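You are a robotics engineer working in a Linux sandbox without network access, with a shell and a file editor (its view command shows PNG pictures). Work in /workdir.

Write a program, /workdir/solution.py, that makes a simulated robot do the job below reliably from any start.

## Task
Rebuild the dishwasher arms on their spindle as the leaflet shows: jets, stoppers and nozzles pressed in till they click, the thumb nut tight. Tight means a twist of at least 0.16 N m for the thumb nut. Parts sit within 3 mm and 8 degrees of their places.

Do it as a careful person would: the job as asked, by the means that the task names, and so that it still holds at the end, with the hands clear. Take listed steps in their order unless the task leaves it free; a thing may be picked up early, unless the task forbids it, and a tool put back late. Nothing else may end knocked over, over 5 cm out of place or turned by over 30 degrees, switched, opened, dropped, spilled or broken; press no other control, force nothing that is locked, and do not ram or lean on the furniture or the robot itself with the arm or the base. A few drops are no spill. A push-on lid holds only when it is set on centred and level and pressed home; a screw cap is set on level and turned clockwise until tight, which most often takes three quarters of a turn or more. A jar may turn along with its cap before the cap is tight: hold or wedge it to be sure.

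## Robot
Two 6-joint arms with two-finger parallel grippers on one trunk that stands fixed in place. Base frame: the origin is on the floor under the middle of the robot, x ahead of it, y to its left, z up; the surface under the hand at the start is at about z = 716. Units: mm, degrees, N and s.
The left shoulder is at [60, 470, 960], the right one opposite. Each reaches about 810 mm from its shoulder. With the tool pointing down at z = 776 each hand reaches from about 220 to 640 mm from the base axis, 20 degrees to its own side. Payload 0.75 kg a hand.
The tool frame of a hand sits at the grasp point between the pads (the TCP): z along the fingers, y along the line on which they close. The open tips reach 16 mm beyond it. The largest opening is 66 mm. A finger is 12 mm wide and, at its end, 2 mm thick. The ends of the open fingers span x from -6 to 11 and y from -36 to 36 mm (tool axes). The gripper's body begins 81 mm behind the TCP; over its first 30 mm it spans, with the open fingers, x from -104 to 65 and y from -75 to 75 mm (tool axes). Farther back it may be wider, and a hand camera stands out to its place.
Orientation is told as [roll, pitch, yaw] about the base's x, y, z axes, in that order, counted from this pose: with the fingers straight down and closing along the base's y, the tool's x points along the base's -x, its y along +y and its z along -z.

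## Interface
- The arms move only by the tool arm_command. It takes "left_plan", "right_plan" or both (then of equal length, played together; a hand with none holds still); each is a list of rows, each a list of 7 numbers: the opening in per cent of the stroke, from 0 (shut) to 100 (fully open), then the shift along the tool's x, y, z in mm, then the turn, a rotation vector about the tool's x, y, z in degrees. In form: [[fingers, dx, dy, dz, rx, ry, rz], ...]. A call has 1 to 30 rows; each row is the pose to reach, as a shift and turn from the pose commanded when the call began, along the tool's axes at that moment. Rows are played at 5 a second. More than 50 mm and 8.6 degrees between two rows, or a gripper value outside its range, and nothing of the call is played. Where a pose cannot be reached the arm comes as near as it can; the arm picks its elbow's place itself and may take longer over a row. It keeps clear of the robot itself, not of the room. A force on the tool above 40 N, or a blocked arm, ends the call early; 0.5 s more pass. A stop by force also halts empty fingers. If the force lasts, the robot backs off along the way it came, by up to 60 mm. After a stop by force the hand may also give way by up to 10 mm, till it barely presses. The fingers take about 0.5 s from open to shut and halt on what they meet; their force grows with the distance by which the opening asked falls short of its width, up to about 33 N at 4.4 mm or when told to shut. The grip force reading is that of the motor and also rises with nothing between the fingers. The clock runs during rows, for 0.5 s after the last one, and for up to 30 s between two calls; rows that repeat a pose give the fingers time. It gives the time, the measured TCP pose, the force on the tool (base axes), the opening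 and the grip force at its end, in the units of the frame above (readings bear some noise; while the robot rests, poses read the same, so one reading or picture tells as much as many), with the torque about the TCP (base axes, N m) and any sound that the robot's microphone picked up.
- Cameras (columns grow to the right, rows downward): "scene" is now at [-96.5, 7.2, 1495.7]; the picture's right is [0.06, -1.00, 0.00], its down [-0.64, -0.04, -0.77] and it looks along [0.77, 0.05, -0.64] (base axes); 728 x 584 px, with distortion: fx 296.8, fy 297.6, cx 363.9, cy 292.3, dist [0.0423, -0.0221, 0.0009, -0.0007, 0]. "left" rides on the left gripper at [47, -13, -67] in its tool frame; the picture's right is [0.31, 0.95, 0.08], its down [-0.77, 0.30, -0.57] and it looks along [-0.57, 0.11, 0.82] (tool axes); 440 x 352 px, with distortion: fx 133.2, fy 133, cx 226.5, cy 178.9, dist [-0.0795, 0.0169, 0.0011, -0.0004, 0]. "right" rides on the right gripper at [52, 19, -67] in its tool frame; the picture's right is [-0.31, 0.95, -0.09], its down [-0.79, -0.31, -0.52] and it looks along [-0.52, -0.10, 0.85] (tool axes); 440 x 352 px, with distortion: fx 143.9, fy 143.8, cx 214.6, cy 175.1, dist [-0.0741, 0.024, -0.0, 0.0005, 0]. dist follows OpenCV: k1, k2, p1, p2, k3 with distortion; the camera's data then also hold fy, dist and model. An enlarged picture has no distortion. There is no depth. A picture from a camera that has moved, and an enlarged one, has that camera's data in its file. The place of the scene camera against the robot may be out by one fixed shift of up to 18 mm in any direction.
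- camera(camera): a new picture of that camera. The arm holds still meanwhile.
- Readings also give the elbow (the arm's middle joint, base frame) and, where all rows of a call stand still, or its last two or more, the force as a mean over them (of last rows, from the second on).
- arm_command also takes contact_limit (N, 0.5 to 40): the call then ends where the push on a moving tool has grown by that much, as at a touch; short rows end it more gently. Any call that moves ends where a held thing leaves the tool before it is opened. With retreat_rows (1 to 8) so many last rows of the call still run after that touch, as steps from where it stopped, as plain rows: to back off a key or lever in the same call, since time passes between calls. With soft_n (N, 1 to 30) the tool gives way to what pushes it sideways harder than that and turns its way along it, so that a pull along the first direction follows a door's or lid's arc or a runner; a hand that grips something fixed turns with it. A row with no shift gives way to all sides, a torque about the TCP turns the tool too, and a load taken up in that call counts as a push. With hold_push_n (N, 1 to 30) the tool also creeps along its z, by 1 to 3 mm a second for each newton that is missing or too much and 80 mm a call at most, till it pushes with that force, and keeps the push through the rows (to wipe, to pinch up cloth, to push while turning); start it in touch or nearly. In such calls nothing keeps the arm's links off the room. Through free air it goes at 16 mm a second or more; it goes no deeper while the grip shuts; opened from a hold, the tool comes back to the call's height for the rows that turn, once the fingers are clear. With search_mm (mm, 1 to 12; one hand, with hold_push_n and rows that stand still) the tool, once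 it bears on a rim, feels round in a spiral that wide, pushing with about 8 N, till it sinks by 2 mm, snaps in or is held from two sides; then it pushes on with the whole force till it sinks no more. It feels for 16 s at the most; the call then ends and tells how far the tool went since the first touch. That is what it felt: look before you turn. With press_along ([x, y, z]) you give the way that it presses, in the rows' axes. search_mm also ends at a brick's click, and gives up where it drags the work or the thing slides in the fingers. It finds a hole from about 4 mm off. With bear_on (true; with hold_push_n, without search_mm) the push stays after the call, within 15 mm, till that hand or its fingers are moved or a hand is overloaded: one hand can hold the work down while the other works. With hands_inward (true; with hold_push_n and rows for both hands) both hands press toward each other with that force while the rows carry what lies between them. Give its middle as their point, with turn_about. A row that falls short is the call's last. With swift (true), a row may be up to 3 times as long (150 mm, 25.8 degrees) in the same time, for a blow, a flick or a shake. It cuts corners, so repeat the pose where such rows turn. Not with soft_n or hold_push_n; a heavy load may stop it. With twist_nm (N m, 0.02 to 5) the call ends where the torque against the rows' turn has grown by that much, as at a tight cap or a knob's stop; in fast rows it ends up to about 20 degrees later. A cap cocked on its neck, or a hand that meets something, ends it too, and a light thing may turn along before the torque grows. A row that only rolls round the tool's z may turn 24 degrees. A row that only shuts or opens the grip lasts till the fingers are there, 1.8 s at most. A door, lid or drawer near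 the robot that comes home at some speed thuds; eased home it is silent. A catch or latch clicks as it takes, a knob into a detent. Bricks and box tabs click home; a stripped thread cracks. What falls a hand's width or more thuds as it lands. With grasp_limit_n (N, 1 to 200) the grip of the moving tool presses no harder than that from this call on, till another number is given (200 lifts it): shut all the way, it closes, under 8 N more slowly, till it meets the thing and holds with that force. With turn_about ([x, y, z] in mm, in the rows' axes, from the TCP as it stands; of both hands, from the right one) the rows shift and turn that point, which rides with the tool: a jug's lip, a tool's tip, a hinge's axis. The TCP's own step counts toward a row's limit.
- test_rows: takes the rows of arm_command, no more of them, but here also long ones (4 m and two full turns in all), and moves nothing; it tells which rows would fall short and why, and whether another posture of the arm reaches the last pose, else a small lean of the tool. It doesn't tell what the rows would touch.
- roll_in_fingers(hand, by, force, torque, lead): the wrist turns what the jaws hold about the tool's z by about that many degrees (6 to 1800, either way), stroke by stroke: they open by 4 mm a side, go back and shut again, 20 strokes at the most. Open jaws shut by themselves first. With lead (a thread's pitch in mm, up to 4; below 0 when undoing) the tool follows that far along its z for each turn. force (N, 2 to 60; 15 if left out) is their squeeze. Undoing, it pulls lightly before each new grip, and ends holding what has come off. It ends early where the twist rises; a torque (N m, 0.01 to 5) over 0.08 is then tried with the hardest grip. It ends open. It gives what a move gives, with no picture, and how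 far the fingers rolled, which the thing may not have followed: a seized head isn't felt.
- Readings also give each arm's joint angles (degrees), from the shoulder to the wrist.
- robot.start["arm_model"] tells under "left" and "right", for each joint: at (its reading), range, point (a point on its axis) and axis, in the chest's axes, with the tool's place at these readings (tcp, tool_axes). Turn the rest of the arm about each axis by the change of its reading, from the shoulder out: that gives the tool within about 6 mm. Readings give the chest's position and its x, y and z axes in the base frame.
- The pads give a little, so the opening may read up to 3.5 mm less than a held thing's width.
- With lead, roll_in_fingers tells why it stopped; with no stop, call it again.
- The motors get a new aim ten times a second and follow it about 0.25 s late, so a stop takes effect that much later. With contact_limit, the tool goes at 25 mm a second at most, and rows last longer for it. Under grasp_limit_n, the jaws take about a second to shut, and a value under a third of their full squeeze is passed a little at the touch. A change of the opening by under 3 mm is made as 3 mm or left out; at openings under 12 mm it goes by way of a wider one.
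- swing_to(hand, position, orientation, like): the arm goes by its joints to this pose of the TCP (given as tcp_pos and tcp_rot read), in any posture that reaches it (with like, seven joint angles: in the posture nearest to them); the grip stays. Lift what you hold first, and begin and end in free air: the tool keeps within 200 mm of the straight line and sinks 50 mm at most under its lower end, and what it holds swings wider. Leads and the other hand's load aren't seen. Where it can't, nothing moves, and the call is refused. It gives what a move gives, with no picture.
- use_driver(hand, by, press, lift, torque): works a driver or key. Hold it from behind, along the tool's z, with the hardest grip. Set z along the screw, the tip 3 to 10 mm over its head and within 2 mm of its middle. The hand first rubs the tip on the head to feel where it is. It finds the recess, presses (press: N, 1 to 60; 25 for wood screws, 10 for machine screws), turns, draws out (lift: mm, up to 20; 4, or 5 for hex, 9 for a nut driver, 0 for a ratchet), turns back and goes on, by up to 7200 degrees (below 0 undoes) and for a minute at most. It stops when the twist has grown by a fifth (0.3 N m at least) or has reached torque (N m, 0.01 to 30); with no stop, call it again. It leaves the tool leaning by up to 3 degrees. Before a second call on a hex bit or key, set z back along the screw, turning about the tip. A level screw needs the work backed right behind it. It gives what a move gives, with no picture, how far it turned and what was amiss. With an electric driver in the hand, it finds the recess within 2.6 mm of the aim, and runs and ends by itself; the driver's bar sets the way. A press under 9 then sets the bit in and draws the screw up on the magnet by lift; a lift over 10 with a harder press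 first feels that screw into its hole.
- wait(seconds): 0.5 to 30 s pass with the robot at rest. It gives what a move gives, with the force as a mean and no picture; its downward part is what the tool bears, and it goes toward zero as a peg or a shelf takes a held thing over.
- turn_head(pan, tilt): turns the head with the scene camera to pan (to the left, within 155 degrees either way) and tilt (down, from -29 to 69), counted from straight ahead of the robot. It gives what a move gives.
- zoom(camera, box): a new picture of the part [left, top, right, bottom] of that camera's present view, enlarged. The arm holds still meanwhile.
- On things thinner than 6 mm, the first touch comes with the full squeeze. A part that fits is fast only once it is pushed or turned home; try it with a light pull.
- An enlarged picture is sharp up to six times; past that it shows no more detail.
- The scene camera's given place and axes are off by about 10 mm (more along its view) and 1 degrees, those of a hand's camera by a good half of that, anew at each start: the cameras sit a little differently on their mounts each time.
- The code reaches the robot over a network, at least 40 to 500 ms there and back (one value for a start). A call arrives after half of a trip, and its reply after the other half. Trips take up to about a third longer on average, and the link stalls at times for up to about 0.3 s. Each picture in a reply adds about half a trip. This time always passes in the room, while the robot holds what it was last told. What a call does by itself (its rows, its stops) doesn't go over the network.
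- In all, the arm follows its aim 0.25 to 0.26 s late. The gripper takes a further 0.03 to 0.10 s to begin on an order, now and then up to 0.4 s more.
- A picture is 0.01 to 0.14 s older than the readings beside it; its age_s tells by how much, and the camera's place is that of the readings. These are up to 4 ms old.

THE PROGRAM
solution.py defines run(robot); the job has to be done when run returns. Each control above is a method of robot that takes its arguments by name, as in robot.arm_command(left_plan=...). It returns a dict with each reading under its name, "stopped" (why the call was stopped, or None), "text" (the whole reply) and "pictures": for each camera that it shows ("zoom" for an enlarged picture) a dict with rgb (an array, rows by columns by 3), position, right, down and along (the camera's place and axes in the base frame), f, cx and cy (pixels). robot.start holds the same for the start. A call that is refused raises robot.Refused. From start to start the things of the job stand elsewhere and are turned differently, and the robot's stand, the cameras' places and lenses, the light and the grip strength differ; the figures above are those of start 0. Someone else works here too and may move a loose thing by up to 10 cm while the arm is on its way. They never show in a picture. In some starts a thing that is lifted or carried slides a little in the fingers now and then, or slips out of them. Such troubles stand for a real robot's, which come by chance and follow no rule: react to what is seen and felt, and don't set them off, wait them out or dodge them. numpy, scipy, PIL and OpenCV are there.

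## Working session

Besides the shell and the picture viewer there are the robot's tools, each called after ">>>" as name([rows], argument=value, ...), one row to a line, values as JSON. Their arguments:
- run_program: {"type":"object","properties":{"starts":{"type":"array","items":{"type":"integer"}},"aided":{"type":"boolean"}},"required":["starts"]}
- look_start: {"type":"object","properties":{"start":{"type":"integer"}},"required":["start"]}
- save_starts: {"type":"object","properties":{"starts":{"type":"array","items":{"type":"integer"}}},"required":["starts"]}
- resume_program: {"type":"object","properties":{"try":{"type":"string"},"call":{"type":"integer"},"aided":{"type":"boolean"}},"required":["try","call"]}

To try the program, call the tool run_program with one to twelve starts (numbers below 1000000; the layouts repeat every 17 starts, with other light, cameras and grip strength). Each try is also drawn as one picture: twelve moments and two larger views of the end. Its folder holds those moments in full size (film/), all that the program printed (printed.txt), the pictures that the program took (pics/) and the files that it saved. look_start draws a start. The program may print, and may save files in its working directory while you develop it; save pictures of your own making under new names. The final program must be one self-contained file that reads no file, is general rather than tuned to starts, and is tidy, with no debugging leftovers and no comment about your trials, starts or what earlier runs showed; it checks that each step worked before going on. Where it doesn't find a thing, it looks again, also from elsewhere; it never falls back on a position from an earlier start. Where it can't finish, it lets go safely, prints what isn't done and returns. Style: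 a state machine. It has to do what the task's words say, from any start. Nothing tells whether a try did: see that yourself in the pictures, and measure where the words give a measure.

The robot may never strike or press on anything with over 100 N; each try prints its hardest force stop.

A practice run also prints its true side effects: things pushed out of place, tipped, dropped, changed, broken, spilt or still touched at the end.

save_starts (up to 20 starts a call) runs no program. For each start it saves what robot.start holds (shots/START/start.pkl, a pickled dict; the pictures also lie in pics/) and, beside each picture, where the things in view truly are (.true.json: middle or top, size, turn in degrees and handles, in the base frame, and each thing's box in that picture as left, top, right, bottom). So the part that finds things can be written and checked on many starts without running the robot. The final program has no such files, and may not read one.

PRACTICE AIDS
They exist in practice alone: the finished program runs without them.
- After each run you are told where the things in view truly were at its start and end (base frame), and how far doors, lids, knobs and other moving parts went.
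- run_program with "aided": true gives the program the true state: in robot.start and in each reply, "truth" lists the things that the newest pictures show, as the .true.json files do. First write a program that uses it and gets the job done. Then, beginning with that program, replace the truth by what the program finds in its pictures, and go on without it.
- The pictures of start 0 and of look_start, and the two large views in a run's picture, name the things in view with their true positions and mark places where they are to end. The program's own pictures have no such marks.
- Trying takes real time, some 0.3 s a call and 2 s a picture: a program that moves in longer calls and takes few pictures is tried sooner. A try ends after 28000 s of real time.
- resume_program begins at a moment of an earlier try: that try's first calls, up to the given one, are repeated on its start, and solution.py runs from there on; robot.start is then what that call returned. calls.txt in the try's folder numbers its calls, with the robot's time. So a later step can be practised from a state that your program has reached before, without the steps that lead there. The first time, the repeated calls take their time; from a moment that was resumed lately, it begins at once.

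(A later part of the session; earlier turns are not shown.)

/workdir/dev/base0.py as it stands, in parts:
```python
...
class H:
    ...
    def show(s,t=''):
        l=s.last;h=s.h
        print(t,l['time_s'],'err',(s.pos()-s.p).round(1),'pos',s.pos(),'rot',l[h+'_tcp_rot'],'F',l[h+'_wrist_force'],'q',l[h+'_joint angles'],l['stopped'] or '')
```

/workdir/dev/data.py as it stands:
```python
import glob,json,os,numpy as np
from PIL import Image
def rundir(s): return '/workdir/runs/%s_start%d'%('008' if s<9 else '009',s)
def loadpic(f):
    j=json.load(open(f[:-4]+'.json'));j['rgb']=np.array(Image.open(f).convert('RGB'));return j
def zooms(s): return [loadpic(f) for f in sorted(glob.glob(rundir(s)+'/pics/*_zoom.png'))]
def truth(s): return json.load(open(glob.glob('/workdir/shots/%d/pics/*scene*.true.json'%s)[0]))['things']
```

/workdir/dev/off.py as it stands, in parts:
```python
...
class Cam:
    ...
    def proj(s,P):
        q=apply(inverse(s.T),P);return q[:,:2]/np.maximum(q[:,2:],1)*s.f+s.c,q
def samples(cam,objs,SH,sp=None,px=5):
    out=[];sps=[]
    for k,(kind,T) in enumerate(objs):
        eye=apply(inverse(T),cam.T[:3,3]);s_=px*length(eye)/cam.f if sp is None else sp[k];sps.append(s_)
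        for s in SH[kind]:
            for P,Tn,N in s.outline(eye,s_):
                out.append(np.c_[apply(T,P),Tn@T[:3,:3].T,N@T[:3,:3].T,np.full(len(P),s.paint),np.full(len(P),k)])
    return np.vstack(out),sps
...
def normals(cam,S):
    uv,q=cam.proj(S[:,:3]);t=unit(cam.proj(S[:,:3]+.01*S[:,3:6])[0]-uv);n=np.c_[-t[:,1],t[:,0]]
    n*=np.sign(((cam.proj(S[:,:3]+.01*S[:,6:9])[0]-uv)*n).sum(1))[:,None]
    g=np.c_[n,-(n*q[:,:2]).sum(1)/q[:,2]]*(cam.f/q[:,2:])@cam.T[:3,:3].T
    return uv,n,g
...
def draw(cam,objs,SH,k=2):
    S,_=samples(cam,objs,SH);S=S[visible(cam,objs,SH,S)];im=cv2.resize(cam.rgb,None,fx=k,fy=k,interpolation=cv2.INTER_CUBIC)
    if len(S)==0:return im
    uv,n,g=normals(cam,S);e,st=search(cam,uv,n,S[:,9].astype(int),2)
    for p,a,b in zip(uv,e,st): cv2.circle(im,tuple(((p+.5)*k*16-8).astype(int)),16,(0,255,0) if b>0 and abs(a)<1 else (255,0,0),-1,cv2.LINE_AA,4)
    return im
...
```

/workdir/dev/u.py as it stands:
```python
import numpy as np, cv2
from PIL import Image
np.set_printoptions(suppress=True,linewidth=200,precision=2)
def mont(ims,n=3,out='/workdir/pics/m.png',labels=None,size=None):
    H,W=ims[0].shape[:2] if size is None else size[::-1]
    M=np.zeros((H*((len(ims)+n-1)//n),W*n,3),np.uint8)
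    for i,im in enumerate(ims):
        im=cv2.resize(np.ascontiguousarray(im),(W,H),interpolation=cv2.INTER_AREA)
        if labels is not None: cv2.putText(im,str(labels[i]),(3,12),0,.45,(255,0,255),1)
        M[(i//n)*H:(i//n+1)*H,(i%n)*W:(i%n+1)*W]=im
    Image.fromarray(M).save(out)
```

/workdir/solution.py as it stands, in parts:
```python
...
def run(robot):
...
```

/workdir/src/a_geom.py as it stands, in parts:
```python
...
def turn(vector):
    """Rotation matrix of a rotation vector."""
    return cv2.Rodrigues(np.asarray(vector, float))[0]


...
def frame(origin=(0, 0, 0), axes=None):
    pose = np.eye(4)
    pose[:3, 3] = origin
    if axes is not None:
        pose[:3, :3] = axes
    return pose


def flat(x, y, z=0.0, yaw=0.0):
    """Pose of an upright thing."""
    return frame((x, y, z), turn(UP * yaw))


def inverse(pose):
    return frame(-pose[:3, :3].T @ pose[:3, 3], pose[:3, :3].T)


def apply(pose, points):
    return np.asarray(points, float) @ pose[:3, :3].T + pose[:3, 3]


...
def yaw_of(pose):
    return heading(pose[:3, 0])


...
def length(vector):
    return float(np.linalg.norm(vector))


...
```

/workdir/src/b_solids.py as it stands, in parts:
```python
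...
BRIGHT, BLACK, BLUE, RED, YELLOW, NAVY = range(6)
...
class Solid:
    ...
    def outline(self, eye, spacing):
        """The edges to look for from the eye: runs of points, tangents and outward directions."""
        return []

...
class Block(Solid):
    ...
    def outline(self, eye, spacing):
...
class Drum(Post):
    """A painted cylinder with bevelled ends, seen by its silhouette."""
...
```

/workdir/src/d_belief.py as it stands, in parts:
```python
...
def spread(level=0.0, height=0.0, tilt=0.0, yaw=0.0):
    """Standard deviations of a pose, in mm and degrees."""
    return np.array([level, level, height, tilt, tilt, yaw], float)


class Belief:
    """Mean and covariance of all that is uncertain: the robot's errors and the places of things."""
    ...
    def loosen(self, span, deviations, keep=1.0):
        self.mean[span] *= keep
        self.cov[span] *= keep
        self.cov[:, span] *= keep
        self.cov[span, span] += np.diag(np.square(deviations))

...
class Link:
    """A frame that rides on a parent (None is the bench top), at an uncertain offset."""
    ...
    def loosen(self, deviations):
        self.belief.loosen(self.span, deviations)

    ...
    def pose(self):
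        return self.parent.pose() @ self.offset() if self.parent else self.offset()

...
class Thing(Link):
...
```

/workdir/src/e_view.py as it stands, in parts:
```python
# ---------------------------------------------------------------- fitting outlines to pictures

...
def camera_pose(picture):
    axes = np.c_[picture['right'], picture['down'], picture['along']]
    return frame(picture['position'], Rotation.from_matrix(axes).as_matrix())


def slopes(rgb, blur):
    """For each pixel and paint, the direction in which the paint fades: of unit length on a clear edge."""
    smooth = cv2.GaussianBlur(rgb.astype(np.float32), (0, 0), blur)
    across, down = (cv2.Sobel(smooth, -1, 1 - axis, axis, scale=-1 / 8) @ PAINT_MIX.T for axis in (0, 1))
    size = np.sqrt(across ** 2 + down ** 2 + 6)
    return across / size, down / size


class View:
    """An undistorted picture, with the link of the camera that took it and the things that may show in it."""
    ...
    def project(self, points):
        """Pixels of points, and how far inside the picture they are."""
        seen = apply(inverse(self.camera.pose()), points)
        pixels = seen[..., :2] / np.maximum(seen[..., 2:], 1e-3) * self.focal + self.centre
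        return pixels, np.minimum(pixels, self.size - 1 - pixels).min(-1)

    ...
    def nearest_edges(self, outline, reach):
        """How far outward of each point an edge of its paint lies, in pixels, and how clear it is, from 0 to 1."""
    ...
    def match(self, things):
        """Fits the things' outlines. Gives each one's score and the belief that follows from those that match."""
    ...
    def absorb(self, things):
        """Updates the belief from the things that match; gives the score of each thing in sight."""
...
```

View /workdir/pics/m.png

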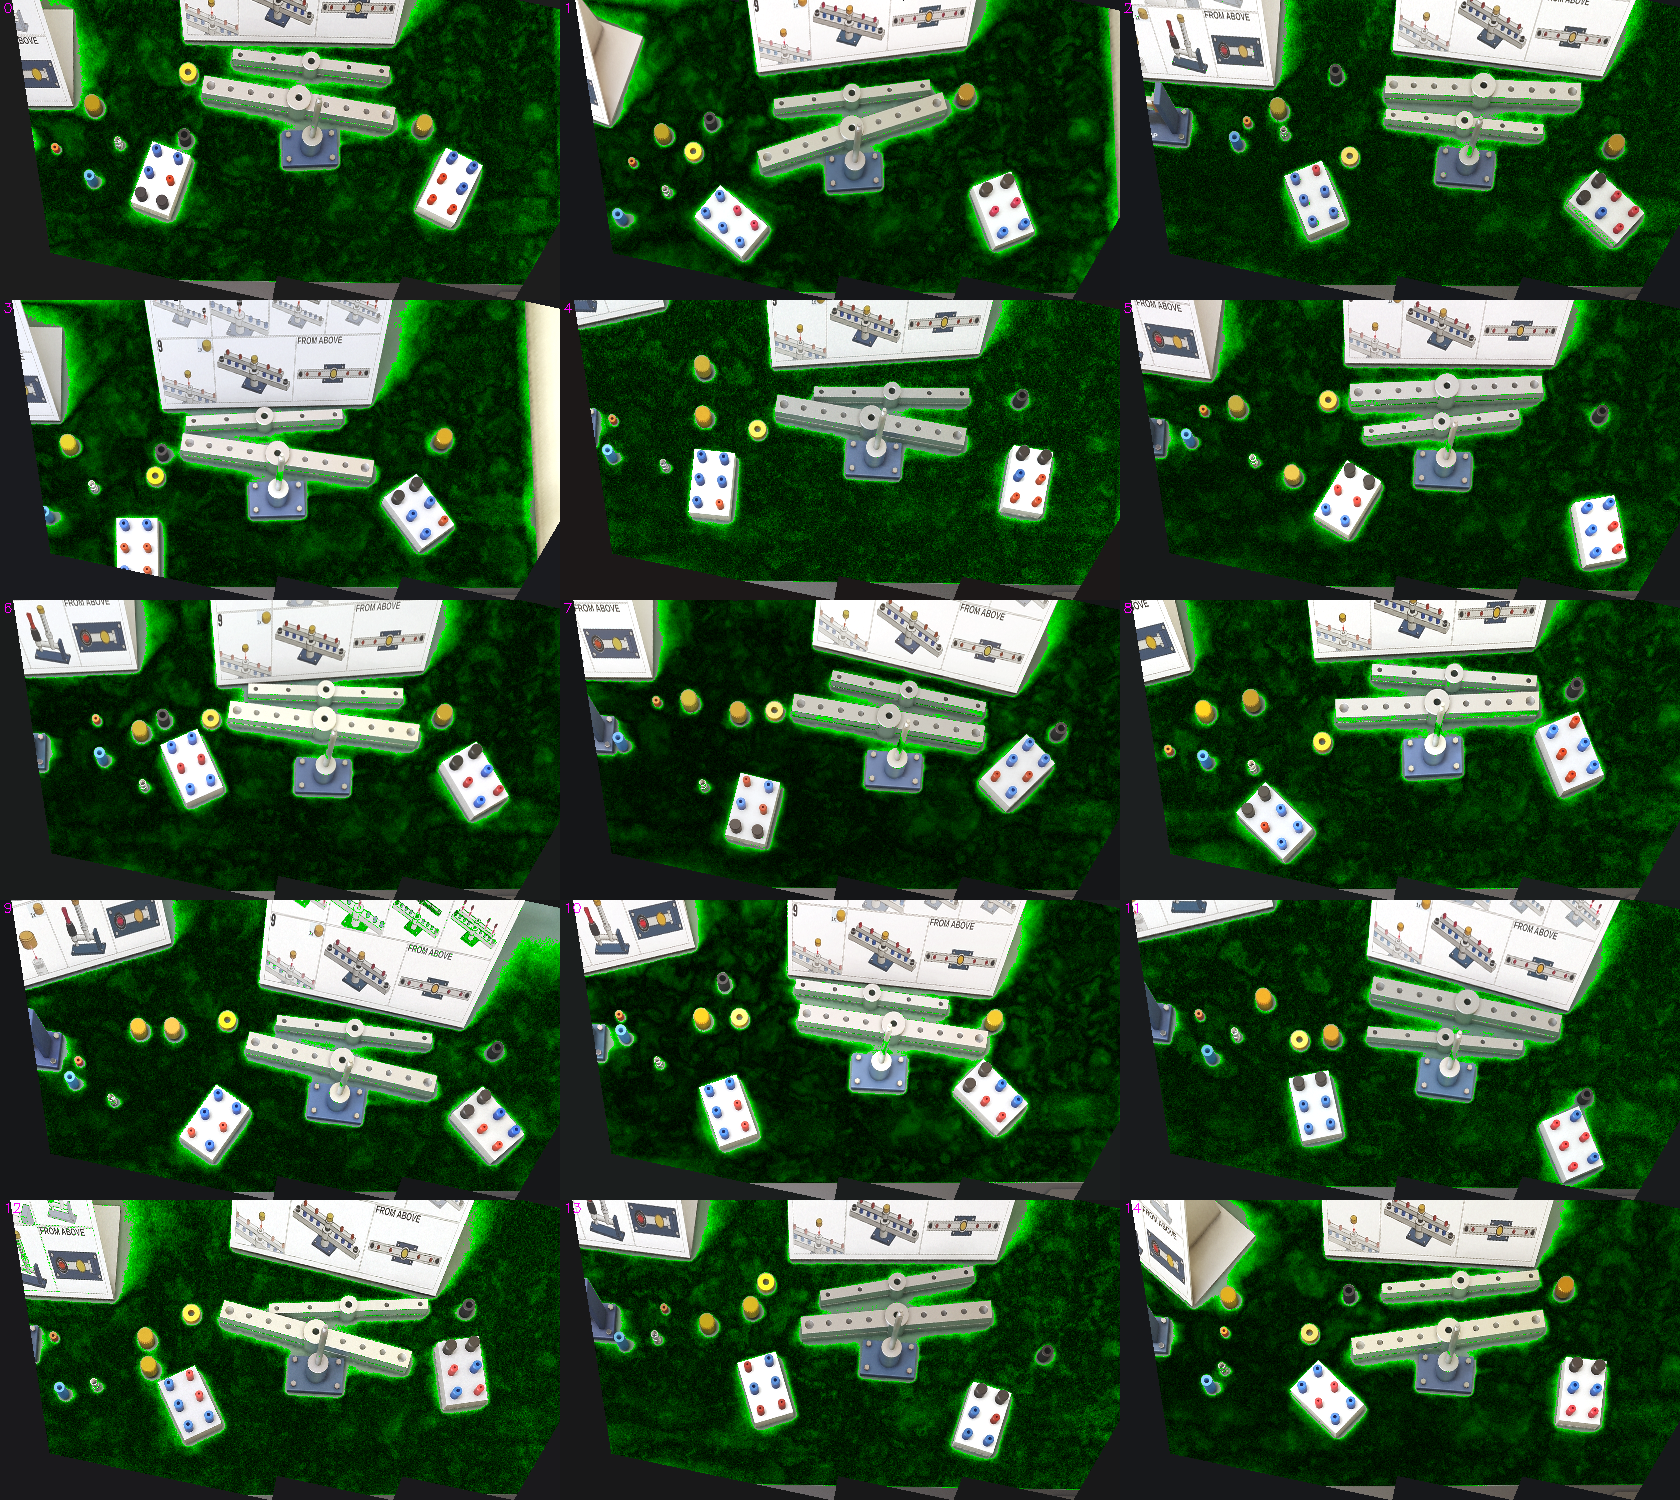

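```bash
cd /workdir/src; cat > f_chart.py <<'E'
# ---------------------------------------------------------------- the bench from above

CHART_LOW, CHART_HIGH, CELL = np.array([200, -680]), np.array([860, 460]), 2
CHART = np.dstack(np.meshgrid(*map(np.arange, CHART_LOW, CHART_HIGH, (CELL, CELL)), 0.0))


def cells(points):
    """Index into a chart for each point."""
    spots = np.clip((points[..., :2] - CHART_LOW) / CELL + .5, 0, np.array(CHART.shape[1::-1]) - 1).astype(int)
    return spots[..., 1], spots[..., 0]


def patch(points):
    """The cells of a chart that lie within the hull of the points."""
    corners = cv2.convexHull(((points[:, :2] - CHART_LOW) / CELL * 16).astype(np.int32))
    return cv2.fillConvexPoly(np.zeros(CHART.shape[:2], np.uint8), corners, 1, shift=4) > 0


def widened(chart, margin):
    size = 2 * round(margin / CELL) + 1
    return cv2.dilate(chart.astype(np.float32), cv2.getStructuringElement(cv2.MORPH_ELLIPSE, (size, size)))


class Chart:
    """The scene camera's views, laid onto a level plane a little above the bench top."""
    LEVEL = 16

    def __init__(self, views):
        self.eye = views[0].camera.pose()[:3, 3]
        self.rgb, inside = np.zeros(CHART.shape, np.uint8), np.zeros(CHART.shape[:2])
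        for view in views:
            pixels, depth = view.project(CHART + UP * self.LEVEL)
            picture = cv2.remap(cv2.blur(view.rgb, (3, 3)), pixels.astype(np.float32), None, cv2.INTER_LINEAR)
            self.rgb[depth > inside] = picture[depth > inside]
            inside = np.maximum(inside, depth)
        self.seen = inside > 0
        tint = self.tint()
        red, green, blue = tint.transpose(2, 0, 1)
        self.covered = self.seen & ((np.abs(tint.mean(2) + .1) > .5) | (np.ptp(tint, axis=2) > .28))
        self.painted = {BLUE: blue - red > .8, RED: red - green > 1.45, YELLOW: (green - blue > .6) & (red - green > .2),
                        BLACK: (green < -.9) & (np.abs(red - blue - .1) < .7)}

    def tint(self):
        """The logarithm of each cell's colour over that of the bare bench."""
        light = np.log((self.rgb / 255) ** 2.2 + .004)
        light -= np.median(light[self.seen], 0)
        x, y = ((CHART[..., :2] - CHART_LOW) / (CHART_HIGH - CHART_LOW) * 2 - 1).transpose(2, 0, 1)
        terms = np.dstack([x ** i * y ** j for i in range(5) for j in range(5 - i)])
        tint = light
        for limit in (.5, .35, .25, .2, .2):
            bare = self.seen & (np.abs(tint).max(2) < limit)
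            known = terms[bare]
            tint = light - terms @ np.linalg.solve(known.T @ known + 40 * np.eye(15), known.T @ light[bare])
        return tint

    def along_sight(self, points, z):
        """Where the lines of sight through the points have the height z."""
        return self.eye + (points - self.eye) * (z - self.eye[2]) / (points[..., 2:] - self.eye[2])

    def shadow(self, things):
        """The cells in which the things show."""
        shadow = np.zeros(CHART.shape[:2], bool)
        for thing in things:
            for solid in thing.kind.bodies:
                shadow |= patch(self.along_sight(apply(thing.pose(), solid.corners), self.LEVEL))
        return shadow

    def blobs(self, paint, skip):
        """The middles of the spots of this paint that are of a small part's size."""
        spots = (self.painted[paint] & self.seen & ~skip).astype(np.uint8)
        for operation in (cv2.MORPH_CLOSE, cv2.MORPH_OPEN):
            spots = cv2.morphologyEx(spots, operation, np.ones((3, 3)))
        _, _, stats, middles = cv2.connectedComponentsWithStats(spots)
        return [np.r_[CHART_LOW + middle * CELL, self.LEVEL] for (_, _, wide, high, area), middle in zip(stats, middles)
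                if area * CELL ** 2 > 70 and max(wide, high) * CELL < 70]

    def likely_poses(self, kind, skip, count=3):
        """The poses at which the rim and the holes of a large thing lie best on edges."""
        top = kind.solids[0].high[2]
        runs = [run for solid in kind.solids if solid.paint == kind.paint for run in solid.outline(UP * 1000, 3)]
        points, outward = (np.vstack([run[column] for run in runs]) for column in (0, 2))
        half = int(np.linalg.norm(points[:, :2], axis=1).max() / CELL) + 2
        edges = [np.ascontiguousarray(slope[..., kind.paint]) for slope in slopes(self.rgb, 1)]
        scores, yaws = np.zeros((2,) + CHART.shape[:2])
        for yaw in np.linspace(-np.pi, 0, half, endpoint=False):
            x, y, _ = np.round(points @ turn(UP * yaw).T / CELL).astype(int).T + half
            kernels = np.zeros((2, 2 * half + 1, 2 * half + 1), np.float32)
            kernels[:, y, x] = turn(UP * yaw)[:2] @ outward.T
            score = sum(cv2.filter2D(edge, -1, kernel, borderType=cv2.BORDER_CONSTANT) for edge, kernel in zip(edges, kernels))
            yaws[score > scores] = yaw
            scores = np.maximum(scores, score)
        scores[skip] = 0
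        poses = []
        for _ in range(count):
            best = np.unravel_index(scores.argmax(), scores.shape)
            poses.append(flat(*self.along_sight(CHART[best] + UP * self.LEVEL, top)[:2], yaw=yaws[best]))
            scores[np.linalg.norm(CHART - CHART[best], axis=2) < 20] = 0
        return poses


E
cat > g_bench.py <<'E'
# ---------------------------------------------------------------- where things are

BENCH_HEIGHT = 720
TILES = list(itertools.product((350, 650), (-470, -110, 250)))
TILE_CORNERS = np.array([(x, y, 0) for x in (-160, 160) for y in (-190, 190)])


class Trouble(Exception):
    """A step didn't work out."""


class Bench:
    """Keeps track of the things on the bench."""

    def __init__(self, robot):
        self.robot, self.belief = robot, Belief()
        self.base = Link(self.belief, None, frame(-UP * BENCH_HEIGHT), spread(25, 10, .2, 1.5))
        self.camera = Link(self.belief, self.base, frame(), spread(14, 14, 1.2, 1.2))
        self.things = []
        self.spindle, self.wash_arm, self.rinse_arm = map(self.add, (SPINDLE, WASH_ARM, RINSE_ARM))
        self.large = [self.spindle, self.add(TRAY), self.add(TRAY), self.wash_arm, self.rinse_arm]
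        self.small = [self.add(kind) for kind in [WASHER, BUSH, NUT, NUT] + [JET] * 6 + [STOPPER] * 2 + [NOZZLE] * 4]
        self.scene = None
        self.clutter = np.zeros(CHART.shape[:2])

    def add(self, kind):
        self.things.append(Thing(self.belief, kind))
        return self.things[-1]

    def all_of(self, kind):
        return [thing for thing in self.things if thing.kind is kind and thing.found]

    def aim_head(self, pan=-12, tilt=52):
        self.robot.turn_head(pan=pan, tilt=tilt)
        self.scene = self.robot.camera(camera='scene')['pictures']['scene']
        self.camera.local = camera_pose(self.scene)
        self.camera.loosen(spread(2, 2, .2, .2))

    def view_of(self, points):
        """An enlarged picture from the scene camera that takes in the points."""
        seen = apply(inverse(self.camera.pose()), points)
        pixels = seen[:, :2] / seen[:, 2:] * self.scene['f'] + (self.scene['cx'], self.scene['cy'])
        size = np.array(self.scene['rgb'].shape[1::-1])
        half = size / 2 * np.clip((np.ptp(pixels, axis=0) / size).max(), 1 / 6, .9)
        middle = np.clip((pixels.min(0) + pixels.max(0)) / 2, half + 1, size - half - 1)
        reply = self.robot.zoom(camera='scene', box=np.r_[middle - half, middle + half].tolist())
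        return View(reply['pictures']['zoom'], self.camera, self.things)

    def survey(self):
        """Checks the known things with the scene camera, and looks for the others."""
        views = [self.view_of(TILE_CORNERS + (x, y, 0)) for x, y in TILES]
        for thing in self.large:
            if not thing.found:
                self.find_large(thing, views)
        chart = Chart(views)
        self.find_small(chart, views)
        return chart, views

    def choose(self, options, views, least):
        """Puts a thing at the best of the options (thing, parent, pose, deviations), if that one matches."""
        def score(thing, *place):
            thing.put(*place)
            view = max(views, key=lambda view: view.project(thing.pose()[:3, 3])[1])
            return view.match([thing])[0].get(thing, 0)

        scores = [score(*option) for option in options]
        if max(scores, default=0) < least:
            return None
        thing, *place = options[np.argmax(scores)]
        thing.put(*place)
        thing.found = True
        thing.score = sorted(scores)[::-1][:2]
        for view in sorted(views, key=lambda view: -view.project(thing.pose()[:3, 3])[1]):
            view.absorb([thing])
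        return thing

    def find_large(self, thing, views):
        chart = Chart(views)
        taken = chart.shadow(other for other in self.large[1:] if other.found)
        self.choose([(thing, None, pose, spread(15, 0, 0, 2)) for pose in chart.likely_poses(thing.kind, taken)], views, MATCH)

    def find_small(self, chart, views):
        def missing(paint):
            return {thing.kind: thing for thing in self.small if not thing.found and thing.kind.paint == paint}.values()

        def blobs(paint):
            known = chart.shadow(thing for thing in self.small if thing.found)
            return chart.blobs(paint, widened(known, 4) + self.clutter > 0)

        for kind in (JET, STOPPER, NOZZLE):
            for blob in blobs(kind.paint):
                self.choose([(thing, tray, frame(seat), spread(.7, .2, 1)) for thing in missing(kind.paint)
                             if thing.kind is kind for tray in self.all_of(TRAY) for seat in TRAY_SEATS
                             if length((apply(tray.pose(), seat) - chart.along_sight(blob, 22))[:2]) < 8], views, MATCH)
        for kind in (WASHER, BUSH, NUT, NUT):
            self.choose([(thing, None, flat(*chart.along_sight(blob, kind.height / 2)[:2]), spread(5))
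                         for thing in missing(kind.paint) if thing.kind is kind for blob in blobs(kind.paint)], views, MATCH)


E
cd ../dev; cat > lib.py <<'E'
import glob,sys,pickle,time
sys.path.insert(0,'/workdir/dev')
from u import *
from data import *
for _f in sorted(glob.glob('/workdir/src/[a-y]_*.py')): exec(compile(open(_f).read(),_f,'exec'))
def drawv(view,things=None,k=2):
    things=[t for t in view.things if t.found] if things is None else things
    o=view.outline(things);im=cv2.resize(view.rgb,None,fx=k,fy=k,interpolation=cv2.INTER_CUBIC)
    if len(o.pixels):
        e,c=view.nearest_edges(o,2)
        for p,a,b in zip(o.pixels,e,c): cv2.circle(im,tuple(((p+.5)*k*16-8).astype(int)),14,(0,255,0) if b>.5 and abs(a)<1.2 else (255,0,0),-1,cv2.LINE_AA,4)
    return im
E
cat > t3.py <<'E'
import os;os.environ['OPENBLAS_NUM_THREADS']='1'
from lib import *
import lib
lib.TILES[:]=[(0,0)]*3
ims=[]
for s in map(int,sys.argv[1:]):
    t0=time.time();z=zooms(s)[:3];b=Bench(None);b.camera.local=camera_pose(z[0]);it=iter(z)
    b.view_of=lambda p:View(next(it),b.camera,b.things)
    chart,views=b.survey()
    sc={}
    for t in b.things: sc.setdefault(t.kind.name,[]).append(t)
    print(s,'%.0fs'%(time.time()-t0),' '.join(k[:4]+':'+('/'.join('%.2f'%v for v in min(t.score for t in ts)) if all(t.found for t in ts) else 'MISSING%d'%sum(not t.found for t in ts)) for k,ts in sc.items()),'z %.0f'%(-b.base.pose()[2,3]-truth(s)[0]['foot_top_z'][0]))
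    ims+=[drawv(v,k=1) for v in views]
    del b.view_of
    pickle.dump((b,chart),open('/tmp/bench%d.pkl'%s,'wb'))
mont(ims[:3],3)
E
python3 t3.py 0 1 2 3 4 5 6 7 8 & python3 t3.py 9 10 11 12 13 14 15 16; wait
```

```text
9 8s spin:0.95/0.53 wash:1.00/1.00 rins:1.00/1.00 tray:0.93/0.46 thru:0.92/0.47 spac:1.00/0.92 thum:0.85/0.39 jet:1.00 stop:0.96 nozz:1.00 z 5
10 8s spin:0.91/0.42 wash:1.00/1.00 rins:1.00/1.00 tray:0.94/0.64 thru:0.92/0.38 spac:1.00/0.63 thum:0.60/0.29 jet:1.00 stop:1.00 nozz:0.94 z 4
11 8s spin:0.80/0.35 wash:1.00/1.00 rins:1.00/1.00 tray:0.94/0.63 thru:0.90/0.80 spac:0.97/0.60 thum:0.76/0.33 jet:0.96 stop:0.96 nozz:1.00 z 4
12 8s spin:0.73/0.32 wash:1.00/1.00 rins:1.00/1.00 tray:0.91/0.34 thru:0.94/0.47 spac:1.00/0.70 thum:MISSING1 jet:0.96 stop:1.00 nozz:1.00 z 6
13 8s spin:0.87/0.31 wash:1.00/1.00 rins:1.00/1.00 tray:0.93/0.53 thru:0.92/0.44 spac:1.00/0.54 thum:0.58/0.37 jet:0.96 stop:1.00 nozz:1.00 z -8
14 8s spin:0.72/0.66 wash:1.00/1.00 rins:1.00/1.00 tray:0.92/0.66 thru:0.92/0.51 spac:1.00/0.87 thum:0.57/0.40 jet:1.00 stop:1.00 nozz:1.00 z 1
15 7s spin:0.78/0.35 wash:1.00/1.00 rins:1.00/1.00 tray:0.93/0.42 thru:0.90/0.31 spac:1.00/0.47 thum:MISSING1 jet:1.00 stop:0.96 nozz:1.00 z -1
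16 7s spin:0.74/0.38 wash:1.00/1.00 rins:1.00/1.00 tray:0.97/0.66 thru:0.94/0.36 spac:1.00/0.60 thum:MISSING1 jet:1.00 stop:1.00 nozz:1.00 z 1
0 8s spin:0.92/0.29 wash:1.00/1.00 rins:1.00/1.00 tray:0.99/0.60 thru:0.95/0.39 spac:1.00/0.57 thum:0.57/0.34 jet:1.00 stop:1.00 nozz:1.00 z 5
1 8s spin:0.75/0.65 wash:1.00/1.00 rins:0.99/0.99 tray:0.97/0.61 thru:0.96/0.37 spac:1.00/0.53 thum:MISSING1 jet:0.96 stop:1.00 nozz:1.00 z 0
2 8s spin:0.79/0.36 wash:1.00/1.00 rins:1.00/1.00 tray:0.95/0.54 thru:0.90/0.34 spac:1.00/0.61 thum:MISSING1 jet:1.00 stop:1.00 nozz:1.00 z 4
3 7s spin:0.79/0.32 wash:1.00/1.00 rins:1.00/1.00 tray:0.96/0.60 thru:0.89/0.37 spac:1.00/0.52 thum:MISSING1 jet:MISSING1 stop:1.00 nozz:0.95 z 8
4 8s spin:0.97/0.97 wash:1.00/1.00 rins:1.00/1.00 tray:0.90/0.45 thru:0.96/0.46 spac:1.00/0.52 thum:0.92/0.33 jet:MISSING4 stop:1.00 nozz:1.00 z 6
5 8s spin:0.87/0.87 wash:1.00/1.00 rins:1.00/1.00 tray:0.96/0.58 thru:0.90/0.42 spac:1.00/0.55 thum:MISSING1 jet:0.96 stop:1.00 nozz:1.00 z 0
6 8s spin:0.91/0.24 wash:1.00/1.00 rins:1.00/1.00 tray:0.95/0.49 thru:0.93/0.39 spac:1.00/0.56 thum:0.81/0.21 jet:0.96 stop:1.00 nozz:0.99 z 4
7 7s spin:0.83/0.28 wash:1.00/1.00 rins:1.00/1.00 tray:0.98/0.53 thru:0.94/0.44 spac:1.00/0.53 thum:MISSING1 jet:1.00 stop:1.00 nozz:1.00 z 6
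8 8s spin:0.86/0.29 wash:1.00/1.00 rins:0.99/0.99 tray:0.94/0.53 thru:0.90/0.44 spac:1.00/0.59 thum:0.59/0.41 jet:0.96 stop:1.00 nozz:0.92 z 4
```

```bash
cd /workdir/dev; cat > t4.py <<'E'
from lib import *
import lib,__main__
ims=[];nuts=[];st={};lab=[]
for s in range(17):
    b,chart=pickle.load(open('/tmp/bench%d.pkl'%s,'rb'));views=[View(z,b.camera,b.things) for z in zooms(s)[:3]]
    def crop(P,r,draw,k):
        v=max(views,key=lambda v:v.project(P)[1]);u=v.project(P)[0];im=drawv(v,k=k) if draw else cv2.resize(v.rgb,None,fx=k,fy=k,interpolation=cv2.INTER_CUBIC)
        r=int(r*v.focal/apply(inverse(b.camera.pose()),P)[2]*k);return cv2.getRectSubPix(im,(2*r,2*r),tuple(u*k))
    if s in(1,12,14,16):ims.append(crop(b.spindle.pose()[:3,3]+UP*30,75,1,2))
    for p in sorted(chart.blobs(YELLOW,widened(chart.shadow(b.all_of(WASHER)),3)>0),key=lambda p:p[1]):
        if cv2.blur(chart.covered*1.,(41,41))[cells(p)]<.7 and not chart.painted[RED][cells(p)] and cv2.blur(chart.painted[YELLOW]*1.,(11,11))[cells(p)]>.7:nuts.append(crop(p,25,0,4));lab.append('%d %d %d'%(s,p[0],p[1]))
    T=chart.tint()
    for t in b.small:
        if t.found:
            m=cv2.erode(chart.shadow([t]).astype(np.uint8),np.ones((3,3)))>0;r,g,bl=T[m].T;st.setdefault(t.kind.name,[]).append(np.median([bl-r,r-g,g-bl,g],1))
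    print(s,b.spindle.pose()[:2,3].round(),np.degrees(yaw_of(b.spindle.pose())).round(),[(a.pose()[:2,3]-b.spindle.pose()[:2,3]).round() for a in(b.wash_arm,b.rinse_arm)])
print('b-r r-g g-b g')
for k,v in st.items():print(k,np.min(v,0),np.max(v,0))
mont(ims,4,size=(400,400));mont(nuts,8,size=(200,200),out='/workdir/pics/m2.png',labels=lab)
E
python3 t4.py
```

```text
0 [ 510. -141.] -89.0 [array([82., 23.]), array([158.,  -3.])]
1 [ 484. -101.] -85.0 [array([71.,  8.]), array([144.,  10.])]
2 [ 466. -207.] -94.0 [array([143., -26.]), array([81.,  7.])]
3 [401. -71.] -88.0 [array([77.,  1.]), array([156.,  27.])]
4 [ 507. -159.] -96.0 [array([67.,  4.]), array([123., -41.])]
5 [ 468. -160.] -93.0 [array([148.,  -5.]), array([84.,  5.])]
6 [ 454. -168.] -91.0 [array([98., -0.]), array([162.,  -5.])]
7 [ 462. -184.] -93.0 [array([91., 14.]), array([149., -26.])]
8 [ 480. -143.] -87.0 [array([85., -4.]), array([144., -36.])]
9 [ 397. -196.] -98.0 [array([70., -9.]), array([138., -36.])]
10 [ 464. -158.] -93.0 [array([ 82., -26.]), array([149.,  16.])]
11 [ 447. -174.] -98.0 [array([134., -39.]), array([71.,  3.])]
12 [ 454. -156.] -96.0 [array([69.,  0.]), array([125., -66.])]
13 [ 491. -175.] -93.0 [array([ 72., -11.]), array([143., -11.])]
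14 [ 480. -175.] -94.0 [array([69., -1.]), array([173., -24.])]
15 [ 488. -158.] -96.0 [array([ 80., -10.]), array([151., -20.])]
16 [475. -96.] -85.0 [array([81., -6.]), array([132.,  44.])]
b-r r-g g-b g
thrust washer [-3.89  0.4   0.94  0.39] [-1.34  0.69  3.33  1.13]
spacer bush [-0.36  0.23 -0.41 -3.21] [-0.01  0.51 -0.07 -2.43]
thumb nut [-4.43  0.62  1.72 -0.54] [-2.34  1.13  3.56  0.43]
jet [ 1.35 -0.83 -1.61 -1.22] [ 2.32 -0.24 -0.96 -0.06]
stopper [-0.62  0.42 -0.33 -1.98] [-0.23  0.66 -0.   -1.07]
nozzle [-3.28  1.61 -0.94 -2.08] [-1.68  2.73  0.69 -1.07]
```

View /workdir/pics/m.png

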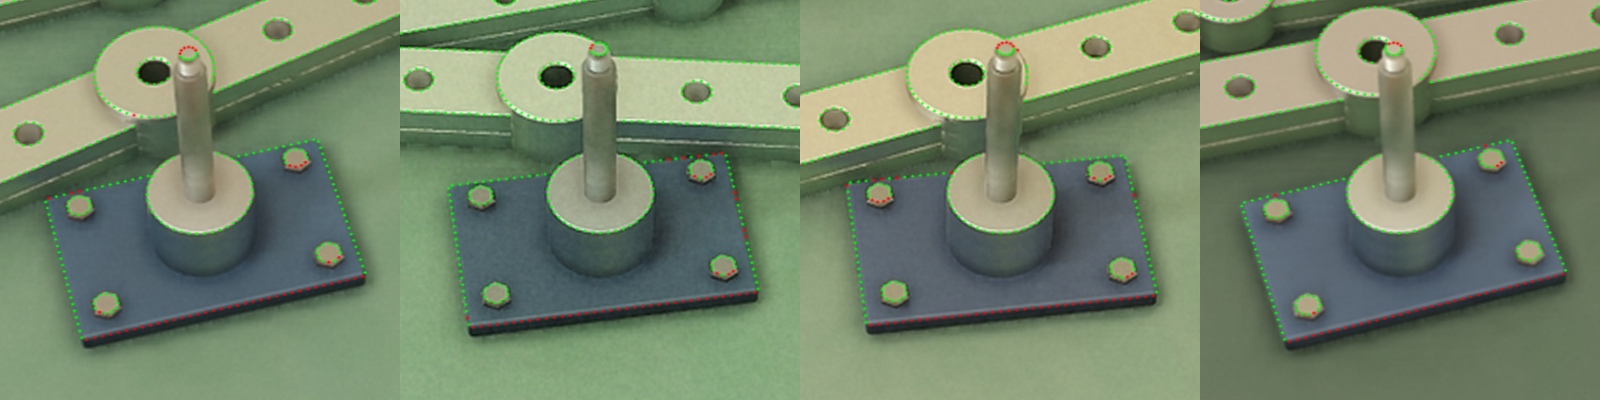

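View /workdir/pics/m2.png

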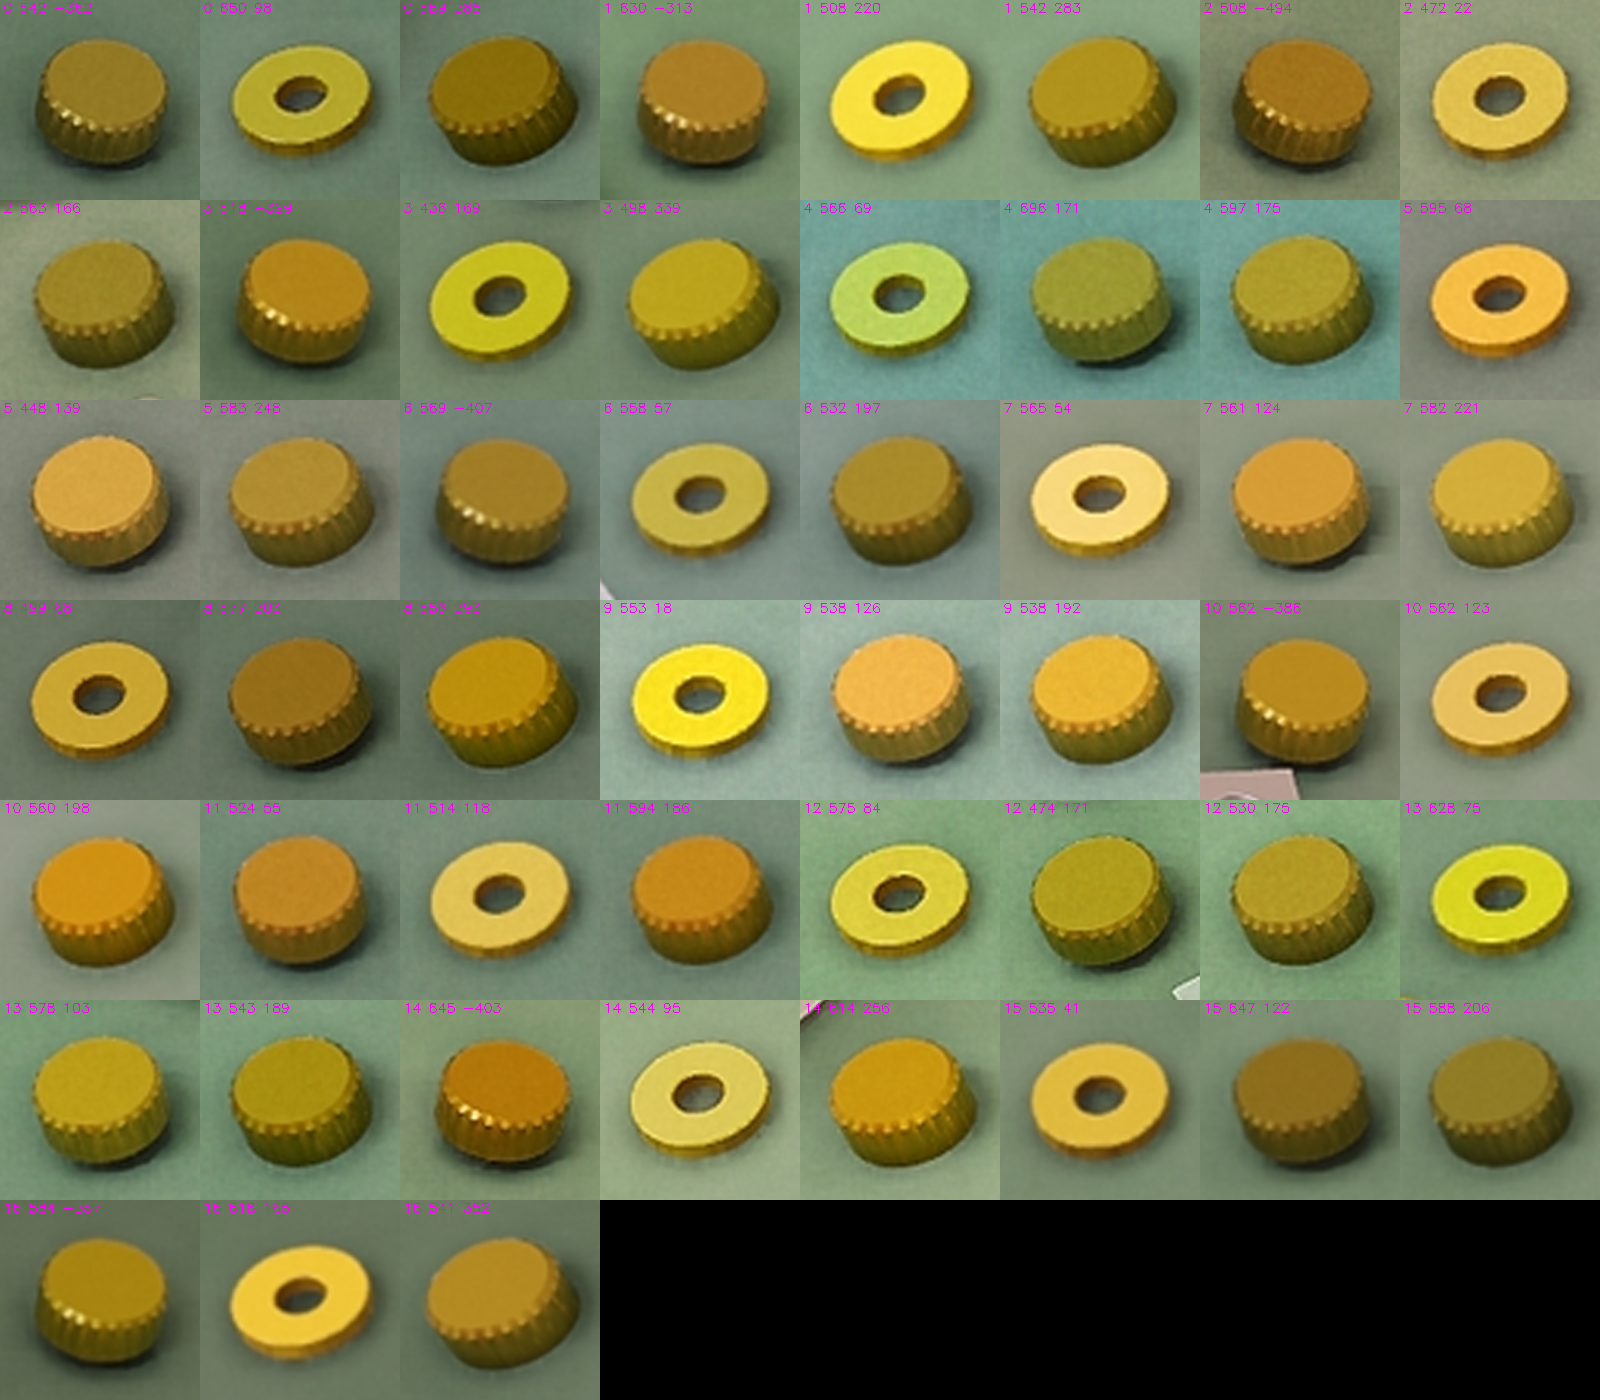

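```bash
cd /workdir/dev; cat > t5.py <<'E'
from off import *
from scipy.optimize import minimize
objs,cams,d=pickle.load(open('/tmp/off2.pkl','rb'))
ims=[]
for kind,T in objs:
    if not kind.startswith('nut'):continue
    L=[]
    for c in cams:
        uv,q=c.proj(T[:3,3][None]+[0,0,8]);r=24*c.f/q[0,2];u,v=uv[0];H,W=c.rgb.shape[:2]
        if q[0,2]>0 and r>20 and r<u<W-r and r<v<H-r and not c.mask[int(v-r):int(v+r),int(u-r):int(u+r)].mean()>.1:
            Lg=np.log(c.lin+.01);f=cv2.GaussianBlur(Lg[...,0]-Lg[...,2],(0,0),1);c.gx=cv2.Sobel(f,-1,1,0)/8;c.gy=cv2.Sobel(f,-1,0,1)/8;c.r=r;c.uv=uv[0];L.append(c)
    L.sort(key=lambda c:-c.r);L=L[:16]
    def mod(v):return [('n',flat(v[0],v[1]))],{'n':[Drum(YELLOW,v[2],v[3],v[4],(.3,v[5]))]}
    def cost(v):
        o,SH=mod(v);t=0
        for c in L:
            S,_=samples(c,o,SH,[1.]);uv,n,g=normals(c,S);m=uv[None].astype(np.float32)
            t+=np.mean(cv2.remap(c.gx,m,None,cv2.INTER_CUBIC)[0]*n[:,0]+cv2.remap(c.gy,m,None,cv2.INTER_CUBIC)[0]*n[:,1])
        return t
    v=np.r_[T[:2,3],31,1,15,1.2]
    for k in range(2):s=minimize(cost,v,method='Nelder-Mead',options=dict(initial_simplex=v+np.r_[np.zeros((1,6)),np.eye(6)],maxfev=500));v=s.x
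    print(kind,len(L),v,s.fun)
    for c in L[:5]:ims.append(cv2.getRectSubPix(draw(c,*mod(v),k=3),(int(6*c.r),)*2,tuple(c.uv*3)))
mont(ims,5,size=(300,300))
E
python3 t5.py
```

```text
nut1 16 [ 535.02 -331.26   12.21    5.45   22.82    7.66] -0.012445497366609819
nut2 8 [578.04 312.01  32.33   0.94  16.26  -1.31] -0.0013601364142770648
```

View /workdir/pics/m.png

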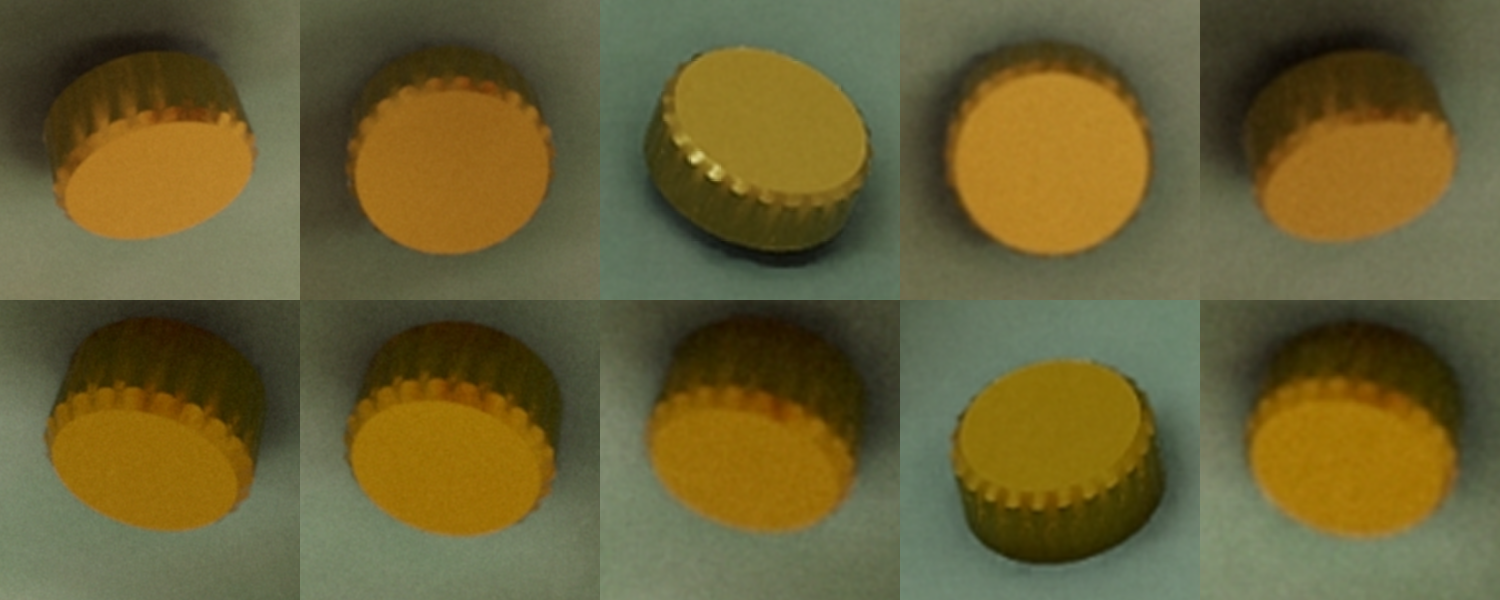

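```bash
cd /workdir/dev; sed -i 's/flat(v\[0\],v\[1\])/flat(v[0],v[1],T[2,3])/' t5.py; python3 t5.py
```

```text
nut1 16 [ 541.02 -344.6    31.27    2.98   15.21    0.33] -5.787159435761963
nut2 8 [574.28 313.37  31.63   0.56  13.98   2.48] -3.0400114735013846
```

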